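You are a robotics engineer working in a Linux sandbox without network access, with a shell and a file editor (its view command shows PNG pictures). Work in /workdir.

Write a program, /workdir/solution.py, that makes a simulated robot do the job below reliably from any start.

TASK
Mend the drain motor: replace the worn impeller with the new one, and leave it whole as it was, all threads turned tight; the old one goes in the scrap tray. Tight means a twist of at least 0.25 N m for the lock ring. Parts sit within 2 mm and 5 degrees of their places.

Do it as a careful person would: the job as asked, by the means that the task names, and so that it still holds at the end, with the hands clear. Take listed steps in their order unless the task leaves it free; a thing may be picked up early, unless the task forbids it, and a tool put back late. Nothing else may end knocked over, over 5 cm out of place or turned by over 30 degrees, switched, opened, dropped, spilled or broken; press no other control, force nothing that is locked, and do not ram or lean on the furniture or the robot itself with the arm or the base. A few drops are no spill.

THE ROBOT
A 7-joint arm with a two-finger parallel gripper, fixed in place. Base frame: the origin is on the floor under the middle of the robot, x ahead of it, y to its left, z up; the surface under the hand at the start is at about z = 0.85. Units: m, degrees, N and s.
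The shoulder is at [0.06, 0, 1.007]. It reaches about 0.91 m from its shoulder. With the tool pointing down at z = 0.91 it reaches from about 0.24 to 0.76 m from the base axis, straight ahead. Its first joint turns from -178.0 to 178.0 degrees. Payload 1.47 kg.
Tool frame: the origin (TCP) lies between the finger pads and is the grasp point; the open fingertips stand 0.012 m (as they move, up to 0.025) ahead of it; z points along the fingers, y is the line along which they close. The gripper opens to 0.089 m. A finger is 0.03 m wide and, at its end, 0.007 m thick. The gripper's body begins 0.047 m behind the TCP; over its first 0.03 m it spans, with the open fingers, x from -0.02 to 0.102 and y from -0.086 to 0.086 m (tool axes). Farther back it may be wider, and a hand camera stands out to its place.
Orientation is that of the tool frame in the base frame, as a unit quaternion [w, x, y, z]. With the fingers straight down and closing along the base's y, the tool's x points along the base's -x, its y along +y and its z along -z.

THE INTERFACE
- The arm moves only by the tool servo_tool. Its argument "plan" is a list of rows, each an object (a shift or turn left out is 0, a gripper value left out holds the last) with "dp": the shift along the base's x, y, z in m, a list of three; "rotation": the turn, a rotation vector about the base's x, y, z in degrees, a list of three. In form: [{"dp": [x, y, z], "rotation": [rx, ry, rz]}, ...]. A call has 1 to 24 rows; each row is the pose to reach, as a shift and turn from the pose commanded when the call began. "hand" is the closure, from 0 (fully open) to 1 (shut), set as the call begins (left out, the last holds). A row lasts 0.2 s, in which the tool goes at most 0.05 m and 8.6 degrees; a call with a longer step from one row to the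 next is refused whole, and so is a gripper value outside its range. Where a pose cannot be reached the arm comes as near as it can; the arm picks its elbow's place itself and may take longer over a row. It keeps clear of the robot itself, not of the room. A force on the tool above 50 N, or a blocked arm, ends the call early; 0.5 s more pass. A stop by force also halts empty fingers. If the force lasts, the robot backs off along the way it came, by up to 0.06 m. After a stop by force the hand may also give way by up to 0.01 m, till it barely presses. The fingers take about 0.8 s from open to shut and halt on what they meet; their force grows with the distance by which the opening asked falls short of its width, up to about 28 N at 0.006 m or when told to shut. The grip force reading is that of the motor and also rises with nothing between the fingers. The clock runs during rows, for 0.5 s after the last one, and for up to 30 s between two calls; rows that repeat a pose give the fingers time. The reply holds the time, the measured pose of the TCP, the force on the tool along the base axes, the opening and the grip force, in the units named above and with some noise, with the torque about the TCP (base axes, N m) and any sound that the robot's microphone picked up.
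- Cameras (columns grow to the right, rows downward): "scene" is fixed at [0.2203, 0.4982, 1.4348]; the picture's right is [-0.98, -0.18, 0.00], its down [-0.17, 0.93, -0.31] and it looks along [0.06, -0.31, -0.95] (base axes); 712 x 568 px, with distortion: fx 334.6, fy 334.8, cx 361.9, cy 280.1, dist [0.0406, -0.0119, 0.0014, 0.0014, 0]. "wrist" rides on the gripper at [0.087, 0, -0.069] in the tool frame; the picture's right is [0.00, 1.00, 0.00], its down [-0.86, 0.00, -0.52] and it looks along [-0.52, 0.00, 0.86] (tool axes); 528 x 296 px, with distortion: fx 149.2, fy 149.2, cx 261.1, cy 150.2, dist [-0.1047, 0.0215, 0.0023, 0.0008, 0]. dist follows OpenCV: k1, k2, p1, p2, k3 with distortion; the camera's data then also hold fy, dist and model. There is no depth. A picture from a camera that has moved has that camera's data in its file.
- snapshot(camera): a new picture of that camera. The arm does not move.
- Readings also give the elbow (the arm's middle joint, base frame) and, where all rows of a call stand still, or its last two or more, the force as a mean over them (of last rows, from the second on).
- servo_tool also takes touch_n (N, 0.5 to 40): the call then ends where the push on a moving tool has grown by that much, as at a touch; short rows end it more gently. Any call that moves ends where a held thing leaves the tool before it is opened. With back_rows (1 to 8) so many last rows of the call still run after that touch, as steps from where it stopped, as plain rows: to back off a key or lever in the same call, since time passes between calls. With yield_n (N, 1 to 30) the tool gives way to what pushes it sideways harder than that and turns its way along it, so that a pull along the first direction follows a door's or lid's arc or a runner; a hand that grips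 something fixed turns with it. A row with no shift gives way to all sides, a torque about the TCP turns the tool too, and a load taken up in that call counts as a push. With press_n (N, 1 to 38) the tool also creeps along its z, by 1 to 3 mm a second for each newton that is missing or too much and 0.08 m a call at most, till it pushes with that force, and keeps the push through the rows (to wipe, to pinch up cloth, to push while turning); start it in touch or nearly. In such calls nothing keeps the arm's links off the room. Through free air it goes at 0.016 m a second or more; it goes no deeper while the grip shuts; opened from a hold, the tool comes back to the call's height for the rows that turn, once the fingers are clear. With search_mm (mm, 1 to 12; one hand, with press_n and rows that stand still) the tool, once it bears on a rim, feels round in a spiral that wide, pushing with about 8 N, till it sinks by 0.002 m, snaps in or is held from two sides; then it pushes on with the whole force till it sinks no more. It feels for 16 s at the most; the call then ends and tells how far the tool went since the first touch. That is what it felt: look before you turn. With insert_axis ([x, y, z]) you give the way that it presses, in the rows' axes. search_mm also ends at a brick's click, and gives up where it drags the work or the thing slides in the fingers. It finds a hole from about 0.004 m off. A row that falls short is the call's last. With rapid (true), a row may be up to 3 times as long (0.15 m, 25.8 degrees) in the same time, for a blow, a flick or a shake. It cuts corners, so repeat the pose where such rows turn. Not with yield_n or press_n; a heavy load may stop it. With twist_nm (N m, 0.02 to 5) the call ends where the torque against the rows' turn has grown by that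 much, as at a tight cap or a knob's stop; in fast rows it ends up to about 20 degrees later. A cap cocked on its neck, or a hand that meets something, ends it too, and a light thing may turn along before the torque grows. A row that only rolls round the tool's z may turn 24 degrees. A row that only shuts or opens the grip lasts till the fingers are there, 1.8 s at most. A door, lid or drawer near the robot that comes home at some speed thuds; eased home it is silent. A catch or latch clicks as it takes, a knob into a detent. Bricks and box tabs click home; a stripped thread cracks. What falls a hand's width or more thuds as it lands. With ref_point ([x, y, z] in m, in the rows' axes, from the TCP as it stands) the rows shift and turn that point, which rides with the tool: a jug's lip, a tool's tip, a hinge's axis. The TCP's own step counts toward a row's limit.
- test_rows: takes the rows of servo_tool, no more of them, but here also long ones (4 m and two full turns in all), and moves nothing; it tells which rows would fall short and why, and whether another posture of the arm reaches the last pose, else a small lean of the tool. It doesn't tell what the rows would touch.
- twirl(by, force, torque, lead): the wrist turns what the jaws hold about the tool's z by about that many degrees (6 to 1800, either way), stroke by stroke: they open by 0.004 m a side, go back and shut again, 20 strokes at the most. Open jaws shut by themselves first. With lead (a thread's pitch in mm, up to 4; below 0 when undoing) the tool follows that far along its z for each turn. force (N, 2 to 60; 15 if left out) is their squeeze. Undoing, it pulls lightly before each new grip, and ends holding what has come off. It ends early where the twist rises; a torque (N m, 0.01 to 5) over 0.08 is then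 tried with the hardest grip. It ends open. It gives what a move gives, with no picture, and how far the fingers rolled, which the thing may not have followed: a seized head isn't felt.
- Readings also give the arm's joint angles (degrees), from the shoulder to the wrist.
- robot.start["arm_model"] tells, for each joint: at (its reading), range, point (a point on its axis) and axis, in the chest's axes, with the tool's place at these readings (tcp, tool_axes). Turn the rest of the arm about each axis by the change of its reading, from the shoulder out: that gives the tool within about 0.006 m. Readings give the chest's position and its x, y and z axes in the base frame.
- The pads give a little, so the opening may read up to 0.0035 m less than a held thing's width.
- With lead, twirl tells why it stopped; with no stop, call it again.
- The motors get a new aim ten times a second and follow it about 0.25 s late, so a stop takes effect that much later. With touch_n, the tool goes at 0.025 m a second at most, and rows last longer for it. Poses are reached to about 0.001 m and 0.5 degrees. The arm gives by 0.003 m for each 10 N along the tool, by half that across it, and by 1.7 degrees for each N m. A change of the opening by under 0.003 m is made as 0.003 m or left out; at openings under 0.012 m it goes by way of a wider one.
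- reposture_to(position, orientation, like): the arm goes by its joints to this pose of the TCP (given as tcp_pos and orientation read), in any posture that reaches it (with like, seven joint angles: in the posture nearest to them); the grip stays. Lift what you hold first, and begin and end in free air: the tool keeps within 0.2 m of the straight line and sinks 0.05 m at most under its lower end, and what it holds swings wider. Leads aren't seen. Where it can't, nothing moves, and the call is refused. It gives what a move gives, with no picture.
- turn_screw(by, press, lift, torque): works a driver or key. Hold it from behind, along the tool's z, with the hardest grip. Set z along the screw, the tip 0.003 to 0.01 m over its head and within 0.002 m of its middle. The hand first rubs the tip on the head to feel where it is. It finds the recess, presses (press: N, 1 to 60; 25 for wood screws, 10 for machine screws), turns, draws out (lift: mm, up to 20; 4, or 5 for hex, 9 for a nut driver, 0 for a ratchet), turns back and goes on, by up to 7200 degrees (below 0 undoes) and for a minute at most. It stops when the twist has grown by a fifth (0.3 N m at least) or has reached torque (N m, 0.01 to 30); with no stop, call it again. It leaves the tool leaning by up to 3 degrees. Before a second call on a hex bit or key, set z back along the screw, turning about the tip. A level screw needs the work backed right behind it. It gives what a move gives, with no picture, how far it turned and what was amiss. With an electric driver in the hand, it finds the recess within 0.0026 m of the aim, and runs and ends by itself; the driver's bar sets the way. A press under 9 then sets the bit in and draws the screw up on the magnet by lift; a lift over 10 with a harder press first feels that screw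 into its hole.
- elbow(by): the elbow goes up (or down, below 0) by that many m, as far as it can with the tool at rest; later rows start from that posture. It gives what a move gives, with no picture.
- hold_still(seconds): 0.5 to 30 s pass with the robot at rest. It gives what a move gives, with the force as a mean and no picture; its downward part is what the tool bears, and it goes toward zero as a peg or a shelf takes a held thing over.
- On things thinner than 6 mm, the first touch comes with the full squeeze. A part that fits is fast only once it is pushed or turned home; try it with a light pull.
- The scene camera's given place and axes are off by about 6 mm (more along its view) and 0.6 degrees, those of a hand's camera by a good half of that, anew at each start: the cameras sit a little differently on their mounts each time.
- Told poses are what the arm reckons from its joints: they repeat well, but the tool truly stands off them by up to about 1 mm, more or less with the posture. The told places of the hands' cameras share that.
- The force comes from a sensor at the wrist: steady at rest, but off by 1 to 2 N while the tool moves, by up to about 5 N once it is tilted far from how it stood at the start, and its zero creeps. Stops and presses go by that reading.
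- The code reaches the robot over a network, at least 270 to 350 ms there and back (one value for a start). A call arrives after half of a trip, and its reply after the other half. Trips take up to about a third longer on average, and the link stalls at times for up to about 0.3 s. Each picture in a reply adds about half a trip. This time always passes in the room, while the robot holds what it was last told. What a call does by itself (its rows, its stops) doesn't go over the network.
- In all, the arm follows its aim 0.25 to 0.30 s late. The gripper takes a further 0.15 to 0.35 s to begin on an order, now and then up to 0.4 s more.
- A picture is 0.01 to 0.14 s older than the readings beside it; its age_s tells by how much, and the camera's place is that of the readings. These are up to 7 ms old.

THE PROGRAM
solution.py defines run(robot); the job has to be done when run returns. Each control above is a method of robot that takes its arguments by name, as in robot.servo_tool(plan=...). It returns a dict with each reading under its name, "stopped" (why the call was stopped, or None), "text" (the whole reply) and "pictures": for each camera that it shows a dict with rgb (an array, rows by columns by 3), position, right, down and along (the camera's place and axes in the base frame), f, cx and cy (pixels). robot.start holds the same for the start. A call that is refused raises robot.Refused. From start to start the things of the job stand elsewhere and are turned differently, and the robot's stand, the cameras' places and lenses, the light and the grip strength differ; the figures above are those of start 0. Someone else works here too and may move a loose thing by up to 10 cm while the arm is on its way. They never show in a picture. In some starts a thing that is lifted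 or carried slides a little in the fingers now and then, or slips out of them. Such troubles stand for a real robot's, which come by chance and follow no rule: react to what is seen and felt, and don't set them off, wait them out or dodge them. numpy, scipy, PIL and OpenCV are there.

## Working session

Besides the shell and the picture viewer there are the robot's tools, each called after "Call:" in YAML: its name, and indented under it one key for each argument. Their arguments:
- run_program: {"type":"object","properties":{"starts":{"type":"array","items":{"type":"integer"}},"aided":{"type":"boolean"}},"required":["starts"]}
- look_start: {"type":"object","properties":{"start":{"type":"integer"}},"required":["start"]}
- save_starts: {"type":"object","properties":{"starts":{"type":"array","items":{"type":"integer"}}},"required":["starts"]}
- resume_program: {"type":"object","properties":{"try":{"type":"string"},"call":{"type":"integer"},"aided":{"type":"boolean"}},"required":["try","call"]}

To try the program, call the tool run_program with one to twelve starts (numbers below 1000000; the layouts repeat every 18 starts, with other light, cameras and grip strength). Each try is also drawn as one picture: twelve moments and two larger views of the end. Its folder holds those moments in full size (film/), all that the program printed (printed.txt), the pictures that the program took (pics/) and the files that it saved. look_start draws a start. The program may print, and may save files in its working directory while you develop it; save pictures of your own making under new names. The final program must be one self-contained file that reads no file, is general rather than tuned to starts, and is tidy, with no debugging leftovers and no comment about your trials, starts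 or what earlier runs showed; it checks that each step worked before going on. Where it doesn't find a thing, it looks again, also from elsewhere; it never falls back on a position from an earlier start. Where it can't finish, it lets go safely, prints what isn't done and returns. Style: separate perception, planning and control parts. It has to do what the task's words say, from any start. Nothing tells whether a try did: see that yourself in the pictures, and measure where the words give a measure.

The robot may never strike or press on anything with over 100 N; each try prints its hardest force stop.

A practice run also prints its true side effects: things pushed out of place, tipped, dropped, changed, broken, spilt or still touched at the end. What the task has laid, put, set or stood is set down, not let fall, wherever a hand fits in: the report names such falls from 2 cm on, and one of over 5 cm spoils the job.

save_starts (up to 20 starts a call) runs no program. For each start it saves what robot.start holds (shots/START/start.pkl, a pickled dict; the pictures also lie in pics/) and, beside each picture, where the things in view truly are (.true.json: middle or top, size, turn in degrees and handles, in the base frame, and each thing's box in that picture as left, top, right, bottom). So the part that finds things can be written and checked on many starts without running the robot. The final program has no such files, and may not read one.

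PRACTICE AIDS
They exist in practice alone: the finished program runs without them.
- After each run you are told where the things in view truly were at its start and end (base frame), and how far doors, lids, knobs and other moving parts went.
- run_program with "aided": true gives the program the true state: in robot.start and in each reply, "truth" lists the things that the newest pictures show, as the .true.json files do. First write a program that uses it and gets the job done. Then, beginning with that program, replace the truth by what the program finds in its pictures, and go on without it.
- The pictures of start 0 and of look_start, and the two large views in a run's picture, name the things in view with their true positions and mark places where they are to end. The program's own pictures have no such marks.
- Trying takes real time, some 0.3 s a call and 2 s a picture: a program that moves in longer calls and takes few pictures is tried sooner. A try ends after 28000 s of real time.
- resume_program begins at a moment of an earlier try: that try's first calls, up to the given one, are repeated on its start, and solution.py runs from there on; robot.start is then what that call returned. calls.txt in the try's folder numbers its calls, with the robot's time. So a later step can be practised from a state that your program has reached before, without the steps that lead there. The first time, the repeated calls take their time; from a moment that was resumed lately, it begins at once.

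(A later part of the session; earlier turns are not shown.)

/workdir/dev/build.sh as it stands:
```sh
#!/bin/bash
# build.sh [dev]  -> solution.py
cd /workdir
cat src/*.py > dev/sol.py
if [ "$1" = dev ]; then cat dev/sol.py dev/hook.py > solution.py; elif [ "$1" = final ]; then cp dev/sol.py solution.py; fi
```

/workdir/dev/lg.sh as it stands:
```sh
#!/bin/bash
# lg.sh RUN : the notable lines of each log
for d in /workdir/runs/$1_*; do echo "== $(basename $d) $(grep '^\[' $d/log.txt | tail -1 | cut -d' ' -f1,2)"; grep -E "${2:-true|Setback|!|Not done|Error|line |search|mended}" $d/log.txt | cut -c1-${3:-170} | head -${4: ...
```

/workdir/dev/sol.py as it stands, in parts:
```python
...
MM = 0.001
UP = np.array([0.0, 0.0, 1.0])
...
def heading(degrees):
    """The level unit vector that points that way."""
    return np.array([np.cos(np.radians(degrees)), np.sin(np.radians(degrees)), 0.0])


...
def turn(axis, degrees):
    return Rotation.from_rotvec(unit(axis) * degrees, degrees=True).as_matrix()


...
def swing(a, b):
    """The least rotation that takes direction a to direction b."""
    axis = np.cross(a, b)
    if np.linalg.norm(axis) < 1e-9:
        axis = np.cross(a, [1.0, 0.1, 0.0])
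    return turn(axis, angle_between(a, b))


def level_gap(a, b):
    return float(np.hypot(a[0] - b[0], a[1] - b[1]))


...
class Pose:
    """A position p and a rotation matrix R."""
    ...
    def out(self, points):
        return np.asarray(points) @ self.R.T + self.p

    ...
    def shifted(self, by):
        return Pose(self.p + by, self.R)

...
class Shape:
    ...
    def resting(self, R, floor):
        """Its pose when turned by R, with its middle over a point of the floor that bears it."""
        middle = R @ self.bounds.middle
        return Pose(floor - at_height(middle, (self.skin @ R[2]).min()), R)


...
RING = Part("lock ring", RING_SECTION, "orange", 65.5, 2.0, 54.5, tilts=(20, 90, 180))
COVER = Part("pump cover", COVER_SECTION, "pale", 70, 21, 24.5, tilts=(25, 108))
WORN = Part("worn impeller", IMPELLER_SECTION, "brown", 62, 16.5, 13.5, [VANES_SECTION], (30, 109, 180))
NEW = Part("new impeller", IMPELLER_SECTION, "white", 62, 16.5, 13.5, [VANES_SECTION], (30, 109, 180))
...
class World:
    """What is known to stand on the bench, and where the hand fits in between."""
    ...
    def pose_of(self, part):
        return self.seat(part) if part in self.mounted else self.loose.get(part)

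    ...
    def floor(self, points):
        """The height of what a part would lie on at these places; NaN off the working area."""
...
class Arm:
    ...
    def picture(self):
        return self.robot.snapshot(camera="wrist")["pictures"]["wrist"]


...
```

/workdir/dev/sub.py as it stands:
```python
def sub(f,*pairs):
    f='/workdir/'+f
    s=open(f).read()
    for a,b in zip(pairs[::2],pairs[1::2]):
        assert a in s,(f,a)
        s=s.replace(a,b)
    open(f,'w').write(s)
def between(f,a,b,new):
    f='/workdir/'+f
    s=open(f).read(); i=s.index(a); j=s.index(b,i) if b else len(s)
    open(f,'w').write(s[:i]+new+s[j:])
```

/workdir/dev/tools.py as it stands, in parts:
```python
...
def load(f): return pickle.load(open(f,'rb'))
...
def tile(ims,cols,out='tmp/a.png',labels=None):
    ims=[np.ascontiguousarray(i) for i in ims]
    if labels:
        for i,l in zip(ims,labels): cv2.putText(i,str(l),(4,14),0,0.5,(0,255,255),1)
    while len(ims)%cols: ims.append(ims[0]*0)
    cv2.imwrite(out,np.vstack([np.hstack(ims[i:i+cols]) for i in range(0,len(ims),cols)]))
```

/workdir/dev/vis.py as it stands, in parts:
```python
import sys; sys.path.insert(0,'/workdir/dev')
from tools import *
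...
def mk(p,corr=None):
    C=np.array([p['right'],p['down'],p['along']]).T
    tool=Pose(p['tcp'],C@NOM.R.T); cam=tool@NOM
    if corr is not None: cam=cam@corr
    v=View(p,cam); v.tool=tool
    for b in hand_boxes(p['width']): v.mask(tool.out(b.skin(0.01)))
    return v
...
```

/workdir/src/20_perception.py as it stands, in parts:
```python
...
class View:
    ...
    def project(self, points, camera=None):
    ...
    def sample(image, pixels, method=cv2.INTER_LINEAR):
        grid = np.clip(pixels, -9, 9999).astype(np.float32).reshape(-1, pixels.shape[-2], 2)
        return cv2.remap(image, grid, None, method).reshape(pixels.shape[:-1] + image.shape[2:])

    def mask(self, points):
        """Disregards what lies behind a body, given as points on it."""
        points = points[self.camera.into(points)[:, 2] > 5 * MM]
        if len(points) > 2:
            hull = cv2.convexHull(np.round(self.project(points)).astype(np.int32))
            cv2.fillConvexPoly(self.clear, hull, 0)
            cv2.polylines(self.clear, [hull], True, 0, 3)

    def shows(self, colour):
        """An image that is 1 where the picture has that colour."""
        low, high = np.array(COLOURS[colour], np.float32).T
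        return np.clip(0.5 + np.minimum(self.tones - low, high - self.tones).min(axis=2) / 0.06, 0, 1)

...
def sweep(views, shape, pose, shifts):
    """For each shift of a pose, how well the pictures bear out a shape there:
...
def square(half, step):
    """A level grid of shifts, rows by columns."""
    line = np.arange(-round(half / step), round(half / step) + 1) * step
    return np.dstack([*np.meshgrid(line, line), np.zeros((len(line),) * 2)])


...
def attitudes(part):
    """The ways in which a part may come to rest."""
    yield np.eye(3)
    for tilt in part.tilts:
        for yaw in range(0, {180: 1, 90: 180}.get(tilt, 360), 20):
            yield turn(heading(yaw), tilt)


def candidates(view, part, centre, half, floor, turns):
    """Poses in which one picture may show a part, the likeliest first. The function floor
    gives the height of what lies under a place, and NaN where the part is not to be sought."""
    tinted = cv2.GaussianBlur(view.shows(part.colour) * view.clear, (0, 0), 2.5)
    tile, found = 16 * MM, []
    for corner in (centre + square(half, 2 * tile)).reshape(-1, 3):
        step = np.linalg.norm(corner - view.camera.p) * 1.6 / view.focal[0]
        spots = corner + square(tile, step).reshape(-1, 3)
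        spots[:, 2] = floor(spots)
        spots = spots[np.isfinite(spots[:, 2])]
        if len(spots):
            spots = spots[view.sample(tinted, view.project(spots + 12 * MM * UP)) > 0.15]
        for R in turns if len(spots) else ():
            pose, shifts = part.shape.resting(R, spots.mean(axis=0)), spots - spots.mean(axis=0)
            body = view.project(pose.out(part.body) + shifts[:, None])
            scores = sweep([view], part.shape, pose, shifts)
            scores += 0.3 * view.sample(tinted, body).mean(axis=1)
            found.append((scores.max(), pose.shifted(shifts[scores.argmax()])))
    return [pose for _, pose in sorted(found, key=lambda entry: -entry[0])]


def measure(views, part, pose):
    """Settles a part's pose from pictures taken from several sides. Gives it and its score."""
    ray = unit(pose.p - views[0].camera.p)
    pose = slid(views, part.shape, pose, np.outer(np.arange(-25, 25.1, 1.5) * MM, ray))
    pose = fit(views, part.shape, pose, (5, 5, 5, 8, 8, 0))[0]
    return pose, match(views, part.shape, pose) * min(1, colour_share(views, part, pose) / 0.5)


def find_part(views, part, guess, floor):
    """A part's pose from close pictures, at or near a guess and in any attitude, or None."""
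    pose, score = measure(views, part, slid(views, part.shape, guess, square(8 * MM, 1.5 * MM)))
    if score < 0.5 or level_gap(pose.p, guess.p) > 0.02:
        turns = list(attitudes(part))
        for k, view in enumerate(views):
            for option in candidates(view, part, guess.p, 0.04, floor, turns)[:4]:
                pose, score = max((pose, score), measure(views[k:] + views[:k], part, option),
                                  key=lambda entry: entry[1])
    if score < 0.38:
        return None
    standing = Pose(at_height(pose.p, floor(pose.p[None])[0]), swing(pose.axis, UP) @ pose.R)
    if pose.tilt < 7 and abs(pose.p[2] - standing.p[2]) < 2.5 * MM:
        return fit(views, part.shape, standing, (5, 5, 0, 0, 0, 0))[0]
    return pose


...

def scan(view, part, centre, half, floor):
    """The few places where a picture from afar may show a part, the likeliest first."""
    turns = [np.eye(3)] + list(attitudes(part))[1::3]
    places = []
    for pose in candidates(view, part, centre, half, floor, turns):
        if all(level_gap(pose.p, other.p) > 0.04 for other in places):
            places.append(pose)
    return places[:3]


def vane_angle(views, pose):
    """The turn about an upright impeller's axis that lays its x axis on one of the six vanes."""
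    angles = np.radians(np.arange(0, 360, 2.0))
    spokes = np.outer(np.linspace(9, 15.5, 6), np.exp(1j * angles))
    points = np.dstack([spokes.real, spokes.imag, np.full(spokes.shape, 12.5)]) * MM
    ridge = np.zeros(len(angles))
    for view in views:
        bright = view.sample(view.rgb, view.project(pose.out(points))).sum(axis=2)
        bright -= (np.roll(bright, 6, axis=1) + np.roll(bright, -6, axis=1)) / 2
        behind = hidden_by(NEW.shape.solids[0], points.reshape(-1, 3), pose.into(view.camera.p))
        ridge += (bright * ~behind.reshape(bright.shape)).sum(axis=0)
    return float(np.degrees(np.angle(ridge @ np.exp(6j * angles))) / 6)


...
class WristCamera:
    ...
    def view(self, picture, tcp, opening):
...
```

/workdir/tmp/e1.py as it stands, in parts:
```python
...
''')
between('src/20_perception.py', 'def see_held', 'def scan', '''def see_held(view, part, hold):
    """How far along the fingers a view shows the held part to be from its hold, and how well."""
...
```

Call:
run_program:
  starts: [10,11,12,13,14,15,16,17]
  aided: true

```text
start 10: the program ran to its end; ended at 595 s after 252 calls; force stops 0; side effects: none; picture: runs/018_start10/film.png
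truly, at the start (base frame, m): drain motor body middle [0.306, 0.512, 0.901], turned -48.0 degrees; new impeller middle [0.373, 0.338, 0.876], turned -41.0 degrees; pump cover middle [0.306, 0.512, 0.952], turned -48.0 degrees; lock ring middle [0.306, 0.512, 0.935], turned -48.0 degrees; worn impeller middle [0.306, 0.512, 0.938], turned -48.0 degrees; scrap top [0.536, 0.303, 0.865], turned -46.0 degrees; drain motor board middle [0.374, 0.468, 0.855], turned -46.0 degrees
truly, at the end (base frame, m): drain motor body middle [0.306, 0.513, 0.901], turned -48.0 degrees; new impeller middle [0.306, 0.513, 0.938], turned -39.0 degrees; pump cover middle [0.306, 0.513, 0.952], turned -49.0 degrees; lock ring middle [0.306, 0.513, 0.935], turned 9.0 degrees; worn impeller middle [0.538, 0.304, 0.88], turned -50.0 degrees; scrap top [0.536, 0.303, 0.865], turned -46.0 degrees; drain motor board middle [0.374, 0.469, 0.855], turned -46.0 degrees; scrap tray middle [0.536, 0.303, 0.872], turned -46.0 degrees; leaflet middle [0.401, 0.683, 0.997], turned -45.0 degrees
truly, parts that move: sealer heat dial turns from 0 (shut) to 240 (open) degrees: 0 at the start, 0 to 0 on the way, 0 at the end; sealer arm turns from -28 (shut) to 0 (open) degrees: -28 at the start, -28 to -28 on the way, -28 at the end; press ram slides from 0 (shut) to 52 (open) mm: -0 at the start, -0 to -0 on the way, -0 at the end; button press lever turns from 0 (shut) to 45 (open) degrees: -0 at the start, -0 to -0 on the way, -0 at the end; ultrasonic timer turns from 0 (shut) to 270 (open) degrees: 0 at the start, 0 to 0 on the way, 0 at the end; till key 1 slides from 0 (shut) to 3 (open) mm: -0 at the start, -0 to -0 on the way, -0 at the end
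The drain motor is mended.

start 11: the program ran to its end; ended at 587 s after 248 calls; force stops 0; side effects: none; picture: runs/018_start11/film.png
truly, at the start (base frame, m): drain motor body middle [0.405, 0.413, 0.901], turned -41.0 degrees; new impeller middle [0.537, 0.318, 0.876], turned 73.0 degrees; pump cover middle [0.405, 0.413, 0.952], turned -41.0 degrees; lock ring middle [0.405, 0.413, 0.935], turned -41.0 degrees; scrap top [0.489, 0.207, 0.865], turned 171.0 degrees; laundry brush middle [0.162, 0.559, 0.871], turned -35.0 degrees; leaflet middle [0.471, 0.542, 0.997], turned -45.0 degrees; drain motor board middle [0.456, 0.329, 0.855], turned -45.0 degrees
truly, at the end (base frame, m): drain motor body middle [0.405, 0.414, 0.901], turned -41.0 degrees; pump cover middle [0.406, 0.415, 0.952], turned -44.0 degrees; lock ring middle [0.405, 0.414, 0.935], turned 9.0 degrees; worn impeller middle [0.488, 0.207, 0.88], turned -40.0 degrees; scrap top [0.489, 0.208, 0.865], turned 171.0 degrees; drain motor board middle [0.456, 0.329, 0.855], turned -45.0 degrees; scrap tray middle [0.489, 0.208, 0.872], turned 171.0 degrees; leaflet middle [0.471, 0.542, 0.997], turned -45.0 degrees; laundry brush middle [0.162, 0.559, 0.871], turned -35.0 degrees
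truly, parts that move: button press lever turns from 0 (shut) to 45 (open) degrees: -0 at the start, -0 to -0 on the way, -0 at the end; press ram slides from 0 (shut) to 52 (open) mm: -0 at the start, -0 to -0 on the way, -0 at the end; ultrasonic timer turns from 0 (shut) to 270 (open) degrees: 0 at the start, 0 to 0 on the way, 0 at the end
The drain motor is mended.

start 12: the program ran to its end; ended at 431 s after 180 calls; force stops 0; side effects: none; picture: runs/018_start12/film.png
truly, at the start (base frame, m): drain motor body middle [0.504, 0.315, 0.901], turned -50.0 degrees; new impeller middle [0.514, 0.166, 0.876], turned 19.0 degrees; pump cover middle [0.504, 0.315, 0.952], turned -50.0 degrees; lock ring middle [0.504, 0.315, 0.935], turned -50.0 degrees; scrap top [0.634, 0.198, 0.865], turned 169.0 degrees
truly, at the end (base frame, m): drain motor body middle [0.505, 0.316, 0.901], turned -50.0 degrees; new impeller middle [0.514, 0.166, 0.876], turned 19.0 degrees; pump cover middle [0.398, 0.16, 0.871], turned -50.0 degrees; lock ring middle [0.397, 0.411, 0.869], turned 126.0 degrees; worn impeller middle [0.634, 0.196, 0.88], turned -51.0 degrees; scrap top [0.634, 0.198, 0.865], turned 169.0 degrees; drain motor board middle [0.456, 0.329, 0.855], turned -45.0 degrees; press ram middle [0.721, 0.41, 0.998], slid to -0.0 (shut 0.0, open 0.052); leaflet middle [0.471, 0.542, 0.997], turned -45.0 degrees; button press lever middle [0.738, 0.383, 1.142], turned to -0.0 degrees (shut 0.0, open 45.0); scrap tray middle [0.634, 0.198, 0.872], turned 169.0 degrees; sealer arm middle [0.516, 0.621, 1.021], turned to -28.0 degrees (shut -28.0, open 0.0); ultrasonic timer middle [0.864, 0.207, 0.896], turned to 0.0 degrees (shut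 0.0, open 270.0)
truly, parts that move: button press lever turns from 0 (shut) to 45 (open) degrees: -0 at the start, -0 to -0 on the way, -0 at the end; press ram slides from 0 (shut) to 52 (open) mm: -0 at the start, -0 to -0 on the way, -0 at the end; sealer arm turns from -28 (shut) to 0 (open) degrees: -28 at the start, -28 to -28 on the way, -28 at the end; ultrasonic timer turns from 0 (shut) to 270 (open) degrees: 0 at the start, 0 to 0 on the way, 0 at the end; printer switch turns from 0 (shut) to 50 (open) degrees: -0 at the start, -0 to -0 on the way, -0 at the end; laundry scale tare button slides from 0 (shut) to 2 (open) mm: -0 at the start, -0 to -0 on the way, -0 at the end
Not done: fit the new impeller; fit the pump cover; fit and tighten the lock ring; move the hand clear.

start 13: the program ran to its end; ended at 128 s after 59 calls; force stops 0; side effects: none; picture: runs/018_start13/film.png
truly, at the start (base frame, m): drain motor body middle [0.457, 0.458, 0.901], turned -67.0 degrees; new impeller middle [0.633, 0.357, 0.876], turned 107.0 degrees; pump cover middle [0.457, 0.458, 0.952], turned -67.0 degrees; lock ring middle [0.457, 0.458, 0.935], turned -67.0 degrees; scrap top [0.65, 0.267, 0.865], turned -45.0 degrees; drain motor board middle [0.487, 0.433, 0.855], turned -45.0 degrees; leaflet middle [0.507, 0.648, 0.997], turned -45.0 degrees
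truly, at the end (base frame, m): drain motor body middle [0.457, 0.458, 0.901], turned -67.0 degrees; new impeller middle [0.633, 0.357, 0.876], turned 107.0 degrees; pump cover middle [0.457, 0.458, 0.952], turned -67.0 degrees; lock ring middle [0.457, 0.458, 0.935], turned -67.0 degrees; scrap top [0.65, 0.267, 0.865], turned -45.0 degrees; scrap tray middle [0.65, 0.267, 0.872], turned -45.0 degrees; drain motor board middle [0.487, 0.433, 0.855], turned -45.0 degrees; button press lever middle [0.774, 0.489, 1.142], turned to -0.0 degrees (shut 0.0, open 45.0); press ram middle [0.757, 0.516, 0.998], slid to -0.0 (shut 0.0, open 0.052); button blank middle [0.806, 0.057, 0.859], turned -45.0 degrees; belt buckle middle [0.845, 0.081, 0.857], turned -45.0 degrees; ultrasonic timer middle [0.9, 0.313, 0.896], turned to 0.0 degrees (shut 0.0, open 270.0); button blank middle [0.834, 0.028, 0.859], turned -45.0 degrees; button tray middle [0.849, 0.042, 0.862], turned -45.0 degrees; button blank middle [0.863, 0.0, 0.859], turned -45.0 degrees; belt buckle middle [0.887, 0.039, 0.857], turned -45.0 degrees
truly, parts that move: press ram slides from 0 (shut) to 52 (open) mm: -0 at the start, -0 to -0 on the way, -0 at the end; button press lever turns from 0 (shut) to 45 (open) degrees: -0 at the start, -0 to -0 on the way, -0 at the end; ultrasonic timer turns from 0 (shut) to 270 (open) degrees: 0 at the start, 0 to 0 on the way, 0 at the end
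Not done: find the tray and the new impeller; take the lock ring off; take the pump cover off; put the worn impeller in the tray; fit the new impeller; fit the pump cover; fit and tighten the lock rin

start 14: the program ran to its end; ended at 141 s after 63 calls; force stops 0; side effects: none; picture: runs/018_start14/film.png
truly, at the start (base frame, m): drain motor body middle [0.323, 0.345, 0.901], turned -37.0 degrees; new impeller middle [0.471, 0.277, 0.876], turned -120.0 degrees; pump cover middle [0.323, 0.345, 0.952], turned -37.0 degrees; lock ring middle [0.323, 0.345, 0.935], turned -37.0 degrees; scrap top [0.511, 0.188, 0.865], turned 133.0 degrees; scrap tray middle [0.511, 0.188, 0.872], turned 133.0 degrees; drain motor board middle [0.338, 0.355, 0.855], turned -46.0 degrees
truly, at the end (base frame, m): drain motor body middle [0.323, 0.345, 0.901], turned -37.0 degrees; new impeller middle [0.453, 0.342, 0.876], turned -163.0 degrees; pump cover middle [0.323, 0.345, 0.952], turned -37.0 degrees; lock ring middle [0.323, 0.345, 0.935], turned -37.0 degrees; scrap top [0.511, 0.188, 0.865], turned 133.0 degrees; scrap tray middle [0.511, 0.188, 0.872], turned 133.0 degrees; button press lever middle [0.632, 0.419, 1.142], turned to -0.0 degrees (shut 0.0, open 45.0); press ram middle [0.615, 0.446, 0.998], slid to -0.0 (shut 0.0, open 0.052); ultrasonic timer middle [0.758, 0.242, 0.896], turned to 0.0 degrees (shut 0.0, open 270.0); drain motor board middle [0.338, 0.355, 0.855], turned -46.0 degrees; button blank middle [0.665, -0.014, 0.859], turned -45.0 degrees; belt buckle middle [0.704, 0.011, 0.857], turned -45.0 degrees; button blank middle [0.693, -0.042, 0.859], turned -45.0 degrees; button tray middle [0.707, -0.028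, 0.862], turned -45.0 degrees; belt buckle middle [0.746, -0.032, 0.857], turned -45.0 degrees; button blank middle [0.721, -0.07, 0.859], turned -45.0 degrees
truly, parts that move: button press lever turns from 0 (shut) to 45 (open) degrees: -0 at the start, -0 to -0 on the way, -0 at the end; press ram slides from 0 (shut) to 52 (open) mm: -0 at the start, -0 to -0 on the way, -0 at the end; sealer arm turns from -28 (shut) to 0 (open) degrees: -28 at the start, -28 to -28 on the way, -28 at the end; ultrasonic timer turns from 0 (shut) to 270 (open) degrees: 0 at the start, 0 to 0 on the way, 0 at the end
Not done: find the tray and the new impeller; take the lock ring off; take the pump cover off; put the worn impeller in the tray; fit the new impeller; fit the pump cover; fit and tighten the lock rin

start 15: the program ran to its end; ended at 653 s after 271 calls; force stops 0; side effects: none; picture: runs/018_start15/film.png
truly, at the start (base frame, m): drain motor body middle [0.468, 0.459, 0.901], turned -37.0 degrees; new impeller middle [0.423, 0.35, 0.871], turned -35.0 degrees; pump cover middle [0.468, 0.459, 0.952], turned -37.0 degrees; lock ring middle [0.468, 0.459, 0.935], turned -37.0 degrees; scrap top [0.655, 0.271, 0.865], turned -45.0 degrees
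truly, at the end (base frame, m): drain motor body middle [0.468, 0.46, 0.901], turned -37.0 degrees; pump cover middle [0.468, 0.461, 0.952], turned -39.0 degrees; lock ring middle [0.468, 0.46, 0.935], turned 14.0 degrees; worn impeller middle [0.656, 0.272, 0.88], turned -41.0 degrees; scrap top [0.655, 0.271, 0.865], turned -45.0 degrees; drain motor board middle [0.491, 0.435, 0.855], turned -45.0 degrees; scrap tray middle [0.655, 0.271, 0.872], turned -45.0 degrees; leaflet middle [0.506, 0.648, 0.997], turned -45.0 degrees
truly, parts that move: sealer arm turns from -28 (shut) to 0 (open) degrees: -28 at the start, -28 to -28 on the way, -28 at the end; press ram slides from 0 (shut) to 52 (open) mm: -0 at the start, -0 to -0 on the way, -0 at the end; button press lever turns from 0 (shut) to 45 (open) degrees: -0 at the start, -0 to -0 on the way, -0 at the end; ultrasonic timer turns from 0 (shut) to 270 (open) degrees: 0 at the start, 0 to 0 on the way, 0 at the end
The drain motor is mended.

start 16: the program ran to its end; ended at 630 s after 257 calls; force stops 0; side effects: none; picture: runs/018_start16/film.png
truly, at the start (base frame, m): drain motor body middle [0.399, 0.344, 0.901], turned -49.0 degrees; new impeller middle [0.526, 0.219, 0.876], turned 27.0 degrees; pump cover middle [0.399, 0.344, 0.952], turned -49.0 degrees; lock ring middle [0.399, 0.344, 0.935], turned -49.0 degrees; scrap top [0.612, 0.156, 0.865], turned -41.0 degrees; drain motor board middle [0.436, 0.307, 0.855], turned -41.0 degrees; laundry brush middle [0.198, 0.594, 0.871], turned -35.0 degrees
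truly, at the end (base frame, m): drain motor body middle [0.4, 0.344, 0.901], turned -49.0 degrees; pump cover middle [0.4, 0.345, 0.952], turned -48.0 degrees; lock ring middle [0.4, 0.344, 0.935], turned -5.0 degrees; worn impeller middle [0.613, 0.156, 0.88], turned -49.0 degrees; scrap top [0.612, 0.155, 0.865], turned -41.0 degrees; drain motor board middle [0.437, 0.307, 0.855], turned -41.0 degrees; leaflet middle [0.506, 0.578, 0.997], turned -45.0 degrees; scrap tray middle [0.612, 0.155, 0.872], turned -41.0 degrees; laundry brush middle [0.198, 0.594, 0.871], turned -35.0 degrees
truly, parts that move: sealer heat dial turns from 0 (shut) to 240 (open) degrees: 0 at the start, 0 to 0 on the way, 0 at the end; sealer arm turns from -28 (shut) to 0 (open) degrees: -28 at the start, -28 to -28 on the way, -28 at the end; press ram slides from 0 (shut) to 52 (open) mm: -0 at the start, -0 to -0 on the way, -0 at the end; button press lever turns from 0 (shut) to 45 (open) degrees: -0 at the start, -0 to -0 on the way, -0 at the end; ultrasonic timer turns from 0 (shut) to 270 (open) degrees: 0 at the start, 0 to 0 on the way, 0 at the end; printer switch turns from 0 (shut) to 50 (open) degrees: -0 at the start, -0 to -0 on the way, -0 at the end
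The drain motor is mended.

start 17: the program ran to its end; ended at 622 s after 267 calls; force stops 0; side effects: none; picture: runs/018_start17/film.png
truly, at the start (base frame, m): drain motor body middle [0.369, 0.35, 0.901], turned -49.0 degrees; new impeller middle [0.455, 0.277, 0.876], turned 70.0 degrees; pump cover middle [0.369, 0.35, 0.952], turned -49.0 degrees; lock ring middle [0.369, 0.35, 0.935], turned -49.0 degrees; scrap top [0.487, 0.168, 0.865], turned 49.0 degrees; scrap tray middle [0.487, 0.168, 0.872], turned 49.0 degrees; drain motor board middle [0.35, 0.364, 0.855], turned -45.0 degrees; button press lever middle [0.632, 0.419, 1.142], turned to -0.0 degrees (shut 0.0, open 45.0); button blank middle [0.665, -0.014, 0.859], turned -45.0 degrees; press ram middle [0.615, 0.446, 0.998], slid to -0.0 (shut 0.0, open 0.052); belt buckle middle [0.704, 0.011, 0.857], turned -45.0 degrees; button blank middle [0.693, -0.042, 0.859], turned -45.0 degrees
truly, at the end (base frame, m): drain motor body middle [0.369, 0.351, 0.901], turned -49.0 degrees; pump cover middle [0.368, 0.351, 0.952], turned -43.0 degrees; lock ring middle [0.369, 0.351, 0.935], turned 3.0 degrees; worn impeller middle [0.49, 0.168, 0.88], turned -47.0 degrees; scrap top [0.487, 0.168, 0.865], turned 49.0 degrees; drain motor board middle [0.35, 0.364, 0.855], turned -45.0 degrees; scrap tray middle [0.487, 0.168, 0.872], turned 49.0 degrees; leaflet middle [0.365, 0.578, 0.997], turned -45.0 degrees; button press lever middle [0.632, 0.419, 1.142], turned to -0.0 degrees (shut 0.0, open 45.0); press ram middle [0.615, 0.446, 0.998], slid to -0.0 (shut 0.0, open 0.052)
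truly, parts that move: button press lever turns from 0 (shut) to 45 (open) degrees: -0 at the start, -0 to -0 on the way, -0 at the end; press ram slides from 0 (shut) to 52 (open) mm: -0 at the start, -0 to -0 on the way, -0 at the end; ultrasonic timer turns from 0 (shut) to 270 (open) degrees: 0 at the start, 0 to 0 on the way, 0 at the end; printer switch turns from 0 (shut) to 50 (open) degrees: -0 at the start, -0 to -0 on the way, -0 at the end; laundry scale tare button slides from 0 (shut) to 2 (open) mm: -0 at the start, -0 to -0 on the way, -0 at the end
The drain motor is mended.
```

```bash
cd /workdir; dev/lg.sh 018 'true|Setback|!|Not done|Error|line |search|mended' 150 14
```

```text
== 018_start10 [590s v53]
The drain motor is mended.
== 018_start11 [582s v53]
The drain motor is mended.
== 018_start12 [431s v48]
Setback: there is no room to grip the new impeller.
Setback: there is no room to grip the new impeller.
Setback: the place is out of the camera's reach.
Setback: the place is out of the camera's reach.
Setback: the place is out of the camera's reach.
Setback: the place is out of the camera's reach.
Not done: fit the new impeller; fit the pump cover; fit and tighten the lock ring; move the hand clear.
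== 018_start13 [127s v19]
Setback: the place is out of the camera's reach.
Setback: the place is out of the camera's reach.
Setback: the place is out of the camera's reach.
Setback: the place is out of the camera's reach.
Setback: the place is out of the camera's reach.
Setback: the place is out of the camera's reach.
Not done: find the tray and the new impeller; take the lock ring off; take the pump cover off; put the worn impeller in the tray; fit the new impeller
== 018_start14 [140s v21]
   true moved new impeller [-18.  65.   0.] tilt 0 v 10
Setback: the place is out of the camera's reach.
Setback: the place is out of the camera's reach.
Setback: the place is out of the camera's reach.
Setback: the place is out of the camera's reach.
Setback: the place is out of the camera's reach.
Setback: the place is out of the camera's reach.
Not done: find the tray and the new impeller; take the lock ring off; take the pump cover off; put the worn impeller in the tray; fit the new impeller
== 018_start15 [648s v61]
   true hold new impeller [0.27 0.06 1.32] 27 v 38
   true hold new impeller [ 0.62 -0.05  1.19] 27 v 39
The drain motor is mended.
== 018_start16 [626s v53]
   true moved pump cover [-39.  47.   0.] tilt 0 v 40
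   true hold pump cover [-0.73  0.52 -3.3 ] 0 v 44
search [-3.41 -0.61 -0.9 ] 21.6, 115.3, -1.0, 62.1, -150.9]
The drain motor is mended.
== 018_start17 [618s v61]
   true hold worn impeller [-0.14  0.41  1.6 ] 0 v 36
   true hold worn impeller [-0.62 -0.16  1.9 ] 0 v 37
   true hold worn impeller [-0.14  0.05  2.2 ] 0 v 38
   true hold pump cover [ 1.   -0.48  2.3 ] 1 v 52
   true hold lock ring [-0.34 -0.56  1.75] 0 v 59
The drain motor is mended.
```

```bash
cd /workdir; for s in 12 13 14; do echo == $s; cut -c1-150 runs/018_start$s/log.txt | grep -v "^hold" | head -24; done; grep -h -E "^(hold|seat|screw|tighten|search)" runs/018_start1[067]/log.txt | cut -c1-110
```

```text
== 12
[7s v0] survey []  j[34, -18, 1, 109, 0, 89, -110]
[41s v7] calibrate [] drain mot [1.1 0.4 0.1] tilt 0/0 yaw 130.6 p [505.09 315.43 861.1 ] mount [-1.21 -3.55  0.69] [-0.28  0.07  0.04] j[37, 13, -2, 
[72s v12] locate ['new impeller'] new impel [-109.4  373.    -0.7] tilt 42/0 j[52, 31, 10, 80, -6, 70, -150]
[82s v14] measure_motor [] drain mot [1.4 0.5 0.1] tilt 0/0 yaw 130.6 p [505.38 315.53 861.1 ] j[43, 14, -8, 93, 2, 74, -66]
[204s v16] take ['lock ring']  j[29, 13, 7, 92, -2, 75, -154]
[218s v18] let_go []  j[41, 15, 10, 107, -3, 58, -88]
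[230s v20] measure_motor [] drain mot [ 0.5 -0.5  0.1] tilt 0/0 yaw 130.5 p [505.54 315.55 861.1 ] j[25, 14, 12, 92, -3, 74, -153]
[247s v22] take ['pump cover']  j[28, 14, 9, 93, -2, 73, -108]
[261s v24] let_go []  j[26, -16, 0, 140, 0, 55, -120]
[279s v27] measure_motor [] drain mot [ 0.3 -0.2  0.1] tilt 0/0 yaw 130.4 p [505.28 315.83 861.1 ] j[35, 14, 0, 95, 0, 71, -65]
[296s v29] take ['worn impeller']  j[34, 14, 1, 96, 0, 70, -110]
[311s v31] let_go []  j[21, 28, -2, 84, 1, 68, -127]
[323s v33] locate ['worn impeller'] worn impe [0.2 0.1 0.6] tilt 0/0 j[37, 30, -24, 84, 13, 69, 17]
[345s v36] locate ['new impeller'] new impel [-110.8  372.5   -1. ] tilt 48/0 j[47, 30, 16, 80, -8, 71, -149]
[345s v36] take ['new impeller']  j[47, 30, 16, 80, -8, 71, -149]
Setback: there is no room to grip the new impeller.
[357s v37] recover ['']  j[29, 14, 7, 83, -1, 83, -139]
[366s v39] locate ['new impeller'] new impel [-109.9  362.6    1. ] tilt 54/0 j[46, 30, 17, 83, -9, 68, -148]
[366s v39] take ['new impeller']  j[46, 30, 17, 83, -9, 68, -148]
Setback: there is no room to grip the new impeller.
[378s v40] recover ['']  j[29, 14, 8, 82, -2, 84, -139]
[401s v45] locate ['new impeller'] new impel [-32.4 299.6 -12.2] tilt 109/0 j[55, 37, 20, 75, -13, 70, -147]
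[401s v45] take ['new impeller']  j[55, 37, 20, 75, -13, 70, -147]
Setback: the place is out of the camera's reach.
== 13
[3s v0] survey []  j[50, -18, 0, 109, 0, 89, -110]
[37s v7] calibrate [] drain mot [-1.6 -0.   0.1] tilt 0/0 yaw 113.0 p [455.38 457.96 861.1 ] mount [-2.3  -1.47 11.84] [-0.06  0.78  0.06] j[53, 27, -
[51s v9] locate ['new impeller'] new impel [-292.9  382.2  -12. ] tilt 109/0 j[50, 16, -1, 77, 0, 88, -140]
Setback: the place is out of the camera's reach.
[58s v10] recover ['']  j[49, 15, 0, 81, 0, 84, -140]
[64s v11] locate ['new impeller'] new impel [-292.9  382.2  -12. ] tilt 109/0 j[36, 15, -14, 81, 4, 84, -142]
Setback: the place is out of the camera's reach.
[74s v12] recover ['']  j[49, 14, 0, 82, 0, 84, -140]
[80s v13] locate ['new impeller'] new impel [-292.9  382.2  -12. ] tilt 109/0 j[36, 15, -14, 81, 4, 84, -142]
Setback: the place is out of the camera's reach.
[90s v14] recover ['']  j[49, 15, 0, 81, 0, 84, -140]
[96s v15] locate ['new impeller'] new impel [-292.9  382.2  -12. ] tilt 109/0 j[36, 15, -15, 81, 4, 84, -143]
Setback: the place is out of the camera's reach.
[106s v16] recover ['']  j[50, 15, 0, 81, 0, 84, -140]
[111s v17] locate ['new impeller'] new impel [-292.9  382.2  -12. ] tilt 109/0 j[36, 15, -14, 82, 4, 84, -142]
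Setback: the place is out of the camera's reach.
[121s v18] recover ['']  j[50, 15, 0, 81, 0, 84, -140]
[127s v19] locate ['new impeller'] new impel [-292.9  382.2  -12. ] tilt 109/0 j[37, 15, -15, 81, 4, 84, -143]
Setback: the place is out of the camera's reach.
Not done: find the tray and the new impeller; take the lock ring off; take the pump cover off; put the worn impeller in the tray; fit the new impeller
cpu 21.713104152
== 14
[3s v0] survey []  j[52, -18, 1, 109, 0, 89, -110]
[36s v7] calibrate [] drain mot [-0.4  0.1  0.5] tilt 0/0 yaw 143.1 p [322.59 345.13 861.5 ] mount [ 1.15  1.25 -2.65] [0.07 0.3  0.19] j[47, -9, 5, 1
   true moved new impeller [-18.  65.   0.] tilt 0 v 10
[58s v11] locate ['new impeller'] new impel [-257.5  321.   -11.6] tilt 109/0 j[38, 4, -8, 118, 0, 59, -70]
Setback: the place is out of the camera's reach.
[70s v12] recover ['']  j[56, -9, -3, 109, -1, 80, -139]
[76s v13] locate ['new impeller'] new impel [-257.5  321.   -11.6] tilt 109/0 j[40, 3, -17, 97, 1, 81, -141]
Setback: the place is out of the camera's reach.
[86s v14] recover ['']  j[53, -9, 0, 110, 0, 79, -140]
[92s v15] locate ['new impeller'] new impel [-257.5  321.   -11.6] tilt 109/0 j[37, 2, -15, 97, 1, 80, -141]
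Setback: the place is out of the camera's reach.
[102s v16] recover ['']  j[55, -9, -2, 109, 0, 80, -140]
[108s v17] locate ['new impeller'] new impel [-257.5  321.   -11.6] tilt 109/0 j[39, 2, -17, 97, 1, 81, -141]
Setback: the place is out of the camera's reach.
[118s v18] recover ['']  j[52, -9, 0, 110, 0, 79, -140]
[124s v19] locate ['new impeller'] new impel [-257.5  321.   -11.6] tilt 109/0 j[36, 2, -14, 97, 1, 81, -140]
Setback: the place is out of the camera's reach.
[134s v20] recover ['']  j[56, -9, -3, 110, -1, 79, -140]
[140s v21] locate ['new impeller'] new impel [-257.5  321.   -11.6] tilt 109/0 j[39, 2, -17, 97, 1, 81, -140]
Setback: the place is out of the camera's reach.
Not done: find the tray and the new impeller; take the lock ring off; take the pump cover off; put the worn impeller in the tray; fit the new impeller
cpu 26.49789819
hold lock ring 1.2 0.2 0.43 0.82
hold pump cover -0.2 -0.2 0.86 0.78
hold worn impeller 0.4 0.4 0.35 0.7
hold new impeller 0.4 0.6 0.69 0.75
seat new impeller [ 0.3  -0.12 -0.2 ] [-0.7, -0.2, 1.0]
seated new impeller [-1.01  0.6  -0.77] 3.4 0.67
hold pump cover -0.2 0.6 0.81 0.76
seat pump cover [ 0.07  0.45 -0.7 ] [-0.6, -0.1, 0.9]
seated pump cover [ 0.07 -0.01 -0.27] 0.1 0.82
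hold lock ring 0.0 0.0 0.86 0.71
seat lock ring [ 0.44 -0.21  0.  ] [0.1, 0.0, 0.7]
screw 906 0.4 -0.14
tighten 0.18 0.0552 [-0.8, -2.1, 4.7]
tighten 0.28 0.0552 [-0.3, -2.2, 4.4]
tighten 0.29 0.0552 [0.1, -1.0, 4.4]
tighten 0.27 0.0549 [0.3, -1.5, 4.0]
tighten 0.22 0.0543 [1.1, 0.8, 3.6]
tighten 0.16 0.054 [0.9, -0.7, 3.7]
tighten 0.54 0.0535 [1.1, -1.2, 3.7]
seated lock ring [ 0.09 -0.15  0.28] 0.8 0.57
hold lock ring -0.4 -1.0 0.44 0.82
hold pump cover 0.2 0.6 0.73 0.7
hold worn impeller -0.2 0.2 0.35 0.68
hold new impeller 0.0 -0.2 0.7 0.67
seat new impeller [ 0.25  0.03 -0.1 ] [0.5, -0.6, 1.3]
seated new impeller [ 0.11  0.5  -0.08] 0.9 0.7
hold pump cover -0.6 -4.0 0.72 0.55
seat pump cover [ 0.29  0.09 -4.3 ] [-0.2, -0.1, 3.6]
seated pump cover [ 0.09 -0.08 -0.17] 0.1 0.83
hold lock ring -0.2 0.0 0.82 0.71
seat lock ring [0.49 0.49 4.3 ] [-0.1, -0.2, 0.3]
search [-3.41 -0.61 -0.9 ] 21.6, 115.3, -1.0, 62.1, -150.9]
screw 902 0.0 -0.14
tighten 0.08 0.0542 [-0.7, -1.4, 5.6]
tighten 0.07 0.0539 [-0.9, -1.3, 5.4]
tighten 0.11 0.0539 [-0.8, -1.5, 4.3]
tighten 0.31 0.0539 [-1.2, -1.6, 4.4]
tighten 0.49 0.0536 [2.2, 0.9, 3.1]
seated lock ring [-0.12 -0.36  0.03] 0.8 0.54
hold lock ring 1.0 0.6 0.45 0.86
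hold pump cover 0.2 0.2 0.82 0.8
hold worn impeller 0.2 0.4 0.35 0.66
hold new impeller 0.0 -0.2 0.58 0.57
seat new impeller [ 0.64  0.2  -0.5 ] [0.2, -0.2, 0.4]
seated new impeller [-0.42  0.57 -0.67] 1.7 0.72
hold pump cover 1.2 1.6 0.78 0.72
seat pump cover [0.12 0.34 0.6 ] [0.7, -0.4, 0.6]
seated pump cover [0.09 0.01 0.06] 0.2 0.86
hold lock ring -0.2 -0.2 0.87 0.7
seat lock ring [ 0.5  -0.57 -0.  ] [1.3, -0.1, -0.1]
screw 899 0.9 -0.16
tighten 0.06 0.0539 [-0.5, -1.9, 4.8]
tighten 0.19 0.0539 [0.5, -1.4, 4.6]
tighten 0.41 0.0536 [0.4, -1.9, 4.5]
seated lock ring [ 0.19 -0.27  0.24] 0.6 0.53
```

```bash
cd /workdir; cat dev/tools.py | head -30; cat > tmp/v.py <<'EOF'
import sys; sys.path.insert(0,'/workdir/dev')
from vis import *
ims=[]
for a in sys.argv[1:]:
    r,s,v=a.split(':'); p=load(f'/workdir/runs/{r}_start{s}/v{int(v):03d}.pkl')
    im=p['rgb'][...,::-1].copy(); cv2.putText(im,a,(4,14),0,0.5,(0,0,255),1); ims.append(im)
tile(ims,3)
EOF
python3 tmp/v.py 018:13:8 018:13:9 018:14:8 018:14:9 018:14:10 018:14:11 018:12:8 018:12:9 018:12:11
```

```text
import sys,pickle,cv2,numpy as np
def load(f): return pickle.load(open(f,'rb'))
def proj(p,P):
    d=np.asarray(P,float)-p['position']
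    x=d@p['right']; y=d@p['down']; z=d@p['along']
    x=x/z;y=y/z
    k1,k2,p1,p2,k3=p['dist']
    r2=x*x+y*y; g=1+k1*r2+k2*r2*r2+k3*r2**3
    return np.stack([p['f']*(x*g+2*p1*x*y+p2*(r2+2*x*x))+p['cx'],p['fy']*(y*g+p1*(r2+2*y*y)+2*p2*x*y)+p['cy']],-1)
def aim(p,P,half=0.04,n=450,up=(0,0,1)):
    """virtual pinhole view toward P, half-width in m at P"""
    P=np.asarray(P,float); a=P-p['position']; a/=np.linalg.norm(a)
    r=np.cross(a,up)
    if np.linalg.norm(r)<0.15: r=-np.asarray(p['right'])+a*(a@p['right'])
    r/=np.linalg.norm(r); d=np.cross(a,r)
    t=np.linspace(-half,half,n); X,Y=np.meshgrid(t,t)
    uv=proj(p,P+X[...,None]*r+Y[...,None]*d).astype(np.float32)
    return cv2.remap(p['rgb'][...,::-1].copy(),uv[...,0],uv[...,1],cv2.INTER_CUBIC)
def tile(ims,cols,out='tmp/a.png',labels=None):
    ims=[np.ascontiguousarray(i) for i in ims]
    if labels:
        for i,l in zip(ims,labels): cv2.putText(i,str(l),(4,14),0,0.5,(0,255,255),1)
    while len(ims)%cols: ims.append(ims[0]*0)
    cv2.imwrite(out,np.vstack([np.hstack(ims[i:i+cols]) for i in range(0,len(ims),cols)]))
```

View /workdir/tmp/a.png

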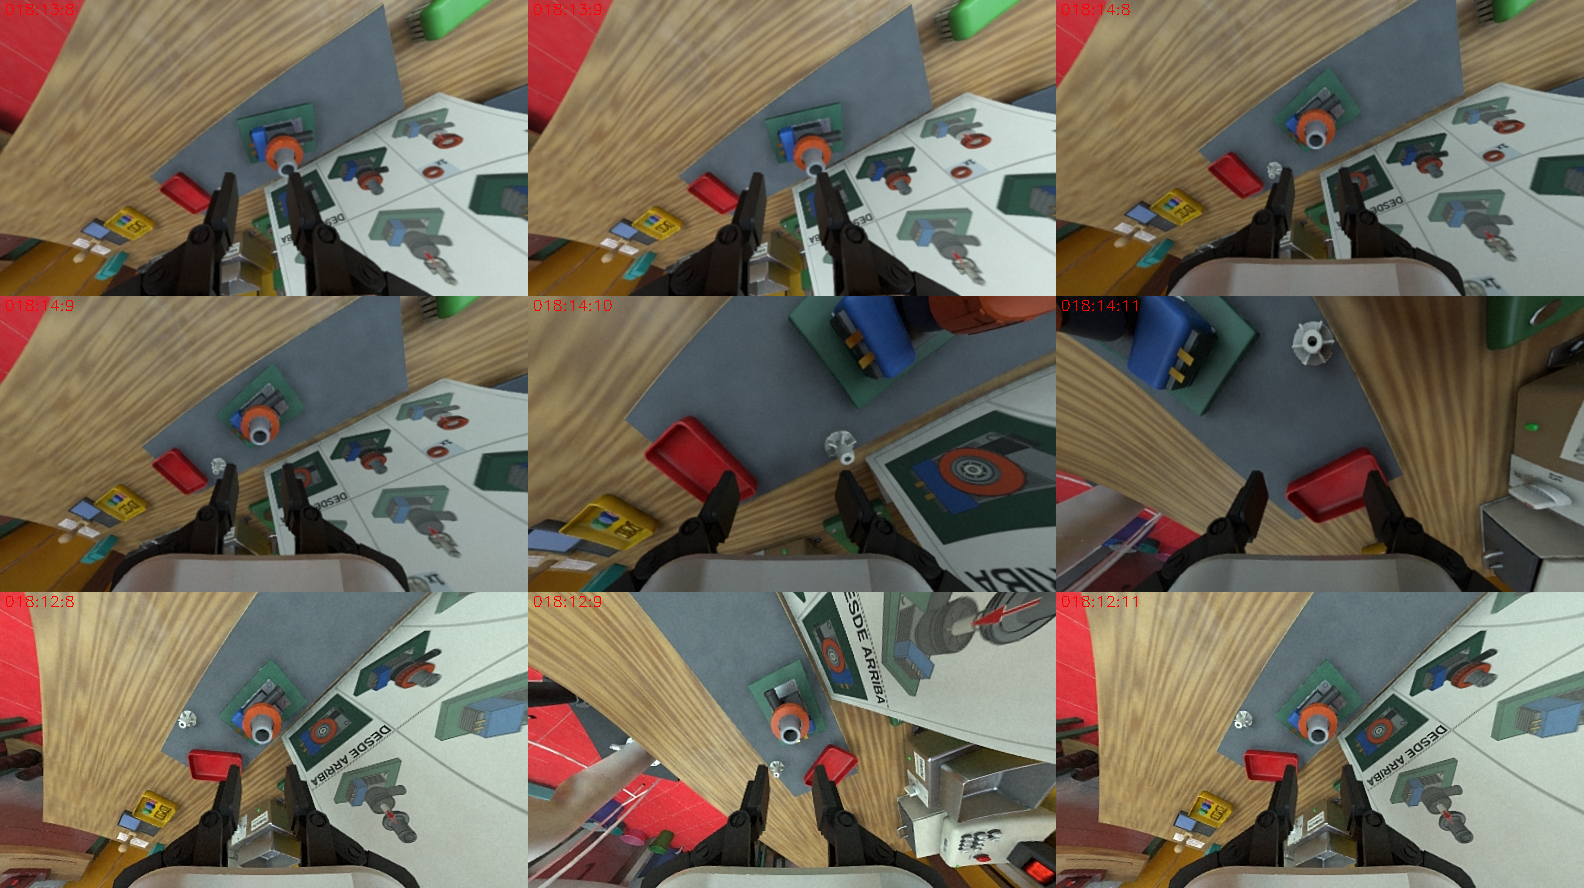

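```bash
cd /workdir; cat > dev/data.py <<'EOF'
import sys,glob,re,os; sys.path.insert(0,'/workdir/dev')
from vis import *
PARTS={p.name:p for p in (RING,COVER,WORN,NEW)}
def pic(d,n): return load(f'{d}/v{n:03d}.pkl')
def view_of(p):
    v=mk(p,Pose(*p['corr']))
    if p['part']: v.mask((v.tool@Pose(*p['hold'])).out(PARTS[p['part']].shape.skin))
    return v
def world_of(p):
    T=p['truth']; b=T['drain motor board']; m=T['drain motor body']
    board=Pose([*b['centre'][:2],0.861],turn(UP,b['yaw']))
    if board.R[:,1]@board.p<0: board=Pose(board.p,board.R@turn(UP,180))
    w=World(board,Pose([*m['centre'][:2],0.861],turn(UP,m['yaw'])))
    if 'scrap tray' in T: t=T['scrap tray']; w.tray=Pose([*t['centre'][:2],0.861],turn(UP,t['yaw']))
    w.mounted=[]
    for n,q in PARTS.items():
        t=T.get(n)
        if t is None:
            if q is WORN: w.mounted.append(q)
            continue
        if p['part']==n: continue
        if level_gap(t['centre'],m['centre'])<0.004: w.mounted.append(q)
        else: w.loose[q]=Pose(np.array(t['centre'])-q.shape.bounds.middle)
    return w
def dirs(*runs): return sorted(d for r in runs for d in glob.glob(f'/workdir/runs/{r}_start*'))
EOF
cat > tmp/t5.py <<'EOF'
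import sys; sys.path.insert(0,'/workdir/dev')
from data import *
for d in dirs('018'):
    fs=sorted(glob.glob(d+'/v*.pkl')); last=None
    for f in fs[7:40]:
        p=load(f)
        if p['tcp'][2]<1.05 or p['part']: continue
        key=(np.round(p['tcp'],2).tolist(),np.round(p['q'],1).tolist(),p['truth'].get('pump cover',{}).get('centre'))
        if key==last: continue
        last=key
        v=view_of(p); w=world_of(p)
        for part,pose in w.loose.items():
            t0=time.time()
            v=view_of(p)
            for o in (WORN,NEW,COVER,RING):
                if o is not part and w.pose_of(o): v.mask(w.pose_of(o).out(o.shape.skin))
            c=scan(v,part,w.board.p,0.35,w.floor)
            mid=pose.out(part.shape.bounds.middle)
            vis=v.sample(v.clear,v.project(pose.out(part.body))).mean()
            print(d[-2:],f[-7:-4],part.name[:5],'vis %.1f'%vis,' '.join(('T' if level_gap(q.out(part.shape.bounds.middle),mid)<0.02 else 'f')+'%.2f'%s for s,q in c),'%.1fs'%(time.time()-t0))
EOF
cat > tmp/e2.py <<'EOF'
import sys; sys.path.insert(0,'/workdir/dev')
from sub import *
between('src/20_perception.py','def candidates','def measure','''def halo(view, part, pose):
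    """Points that lie just round a part in the picture."""
    middle = pose.out(part.shape.bounds.middle)
    circle = np.array([heading(angle) for angle in range(0, 360, 20)])
    return middle + 1.15 * part.shape.bounds.radius * circle @ swing(UP, view.camera.p - middle).T


def candidates(view, part, centre, half, floor, turns):
    """Scores and poses in which one picture may show a part, the likeliest first. The function
    floor gives the height of what lies under a place, and NaN where the part is not sought."""
    tinted = cv2.GaussianBlur(view.shows(part.colour) * view.clear, (0, 0), 2.5)
    tile, found = 16 * MM, []
    for corner in (centre + square(half, 2 * tile)).reshape(-1, 3):
        step = np.linalg.norm(corner - view.camera.p) * 1.6 / view.focal[0]
        spots = corner + square(tile, step).reshape(-1, 3)
        spots[:, 2] = floor(spots)
        spots = spots[np.isfinite(spots[:, 2])]
        if len(spots):
            spots = spots[view.sample(tinted, view.project(spots + 12 * MM * UP)) > 0.15]
        for R in turns if len(spots) else ():
            pose, shifts = part.shape.resting(R, spots.mean(axis=0)), spots - spots.mean(axis=0)
            inside, around = (view.sample(tinted, view.project(points + shifts[:, None])).mean(axis=1)
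                              for points in (pose.out(part.body), halo(view, part, pose)))
            scores = sweep([view], part.shape, pose, shifts) + 0.4 * (inside - around)
            found.append((scores.max(), pose.shifted(shifts[scores.argmax()])))
    return sorted(found, key=lambda entry: -entry[0])


''')
between('src/20_perception.py','def scan','def vane_angle','''def scan(view, part, centre, half, floor):
    """Scores and poses for the few places where a picture from afar may show a part."""
    turns = [np.eye(3)] + list(attitudes(part))[1::3]
    places = []
    for score, pose in candidates(view, part, centre, half, floor, turns):
        if all(level_gap(pose.p, other.p) > 0.04 for _, other in places):
            places.append((score, pose))
    return places[:3]


''')
sub('src/20_perception.py','for option in candidates(view','for _, option in candidates(view')
EOF
python3 tmp/e2.py; dev/build.sh; python3 tmp/t5.py
```

```text
10 008 new i vis 1.0 T0.87 f0.56 f0.54 3.4s
10 024 lock  vis 1.0 T0.75 f0.16 f0.11 0.4s
10 024 pump  vis 0.0 f0.65 f0.58 f0.48 2.5s
10 024 new i vis 1.0 T0.83 f0.60 f0.58 1.7s
11 008 new i vis 1.0 T1.02 f0.66 f0.66 2.7s
11 024 lock  vis 1.0 T1.10 f0.40 f0.23 0.4s
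11 024 pump  vis 0.0 f0.73 f0.55 f0.50 3.2s
11 024 new i vis 1.0 T0.93 f0.86 f0.56 1.9s
12 008 new i vis 1.0 f0.78 T0.74 f0.58 2.0s
12 009 new i vis 1.0 f0.64 f0.61 T0.60 2.3s
12 010 new i vis 1.0 T0.97 f0.65 f0.59 1.7s
12 011 new i vis 1.0 f0.79 T0.79 f0.57 2.1s
12 025 lock  vis 0.0 f0.24 f0.24 f0.19 0.3s
12 025 pump  vis 0.9 T0.94 f0.48 f0.44 2.1s
12 025 new i vis 1.0 T0.75 f0.58 f0.57 1.3s
12 037 lock  vis 1.0 T0.61 f0.22 f0.20 0.4s
12 037 pump  vis 1.0 T1.08 f0.50 f0.47 3.6s
12 037 worn  vis 1.0 T0.68 f0.60 f0.57 3.8s
12 037 new i vis 1.0 T0.77 f0.77 f0.62 1.9s
13 008 new i vis 0.0 f0.66 f0.53 f0.51 2.8s
13 011 new i vis 1.0 T0.95 f0.71 f0.63 1.4s
13 012 new i vis 1.0 T0.92 f0.64 f0.53 2.4s
13 013 new i vis 1.0 T1.00 f0.78 f0.64 1.3s
13 014 new i vis 1.0 T0.88 f0.65 f0.56 2.7s
13 015 new i vis 1.0 T1.03 f0.74 f0.66 1.5s
13 016 new i vis 1.0 T0.92 f0.65 f0.53 2.9s
13 017 new i vis 1.0 T1.07 f0.75 f0.61 1.4s
13 018 new i vis 1.0 T0.89 f0.64 f0.64 2.8s
13 019 new i vis 1.0 T0.99 f0.78 f0.63 1.4s
14 008 new i vis 0.9 T0.81 f0.66 f0.60 2.7s
14 012 new i vis 1.0 T0.79 f0.68 f0.57 2.6s
14 013 new i vis 1.0 T0.86 f0.63 f0.57 1.3s
14 014 new i vis 1.0 T0.80 f0.66 f0.58 2.5s
14 015 new i vis 1.0 T0.79 f0.65 f0.58 1.3s
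14 016 new i vis 1.0 T0.82 f0.65 f0.59 2.5s
14 017 new i vis 1.0 T0.85 f0.62 f0.58 1.2s
14 018 new i vis 1.0 T0.78 f0.68 f0.57 2.6s
14 019 new i vis 1.0 T0.88 f0.65 f0.64 1.3s
14 020 new i vis 1.0 T0.84 f0.63 f0.58 2.6s
14 021 new i vis 1.0 T0.82 f0.65 f0.64 1.3s
15 008 new i vis 1.0 T0.88 f0.63 f0.52 2.7s
15 009 new i vis 1.0 T0.78 f0.66 f0.57 2.1s
15 010 new i vis 1.0 f0.70 f0.66 f0.65 1.8s
15 011 new i vis 1.0 T0.83 f0.63 f0.52 2.6s
15 026 lock  vis 1.0 T0.83 f0.19 f0.13 0.4s
15 026 pump  vis 0.0 f0.78 f0.63 f0.52 2.3s
15 026 new i vis 0.7 f0.73 f0.69 T0.64 1.2s
16 008 new i vis 1.0 T0.90 f0.56 f0.45 2.2s
16 024 lock  vis 0.0 f0.14 f0.11 0.2s
16 024 pump  vis 1.0 T0.95 f0.50 f0.45 2.1s
16 024 new i vis 1.0 T0.92 f0.61 f0.47 1.2s
17 008 new i vis 1.0 T0.88 f0.80 f0.71 1.4s
17 016 new i vis 1.0 T0.84 f0.57 f0.55 1.8s
17 031 lock  vis 0.0 f0.30 f0.21 f0.09 0.2s
17 031 pump  vis 0.0 f0.63 f0.49 f0.45 1.8s
17 031 new i vis 1.0 T1.12 f0.57 f0.57 0.5s
```

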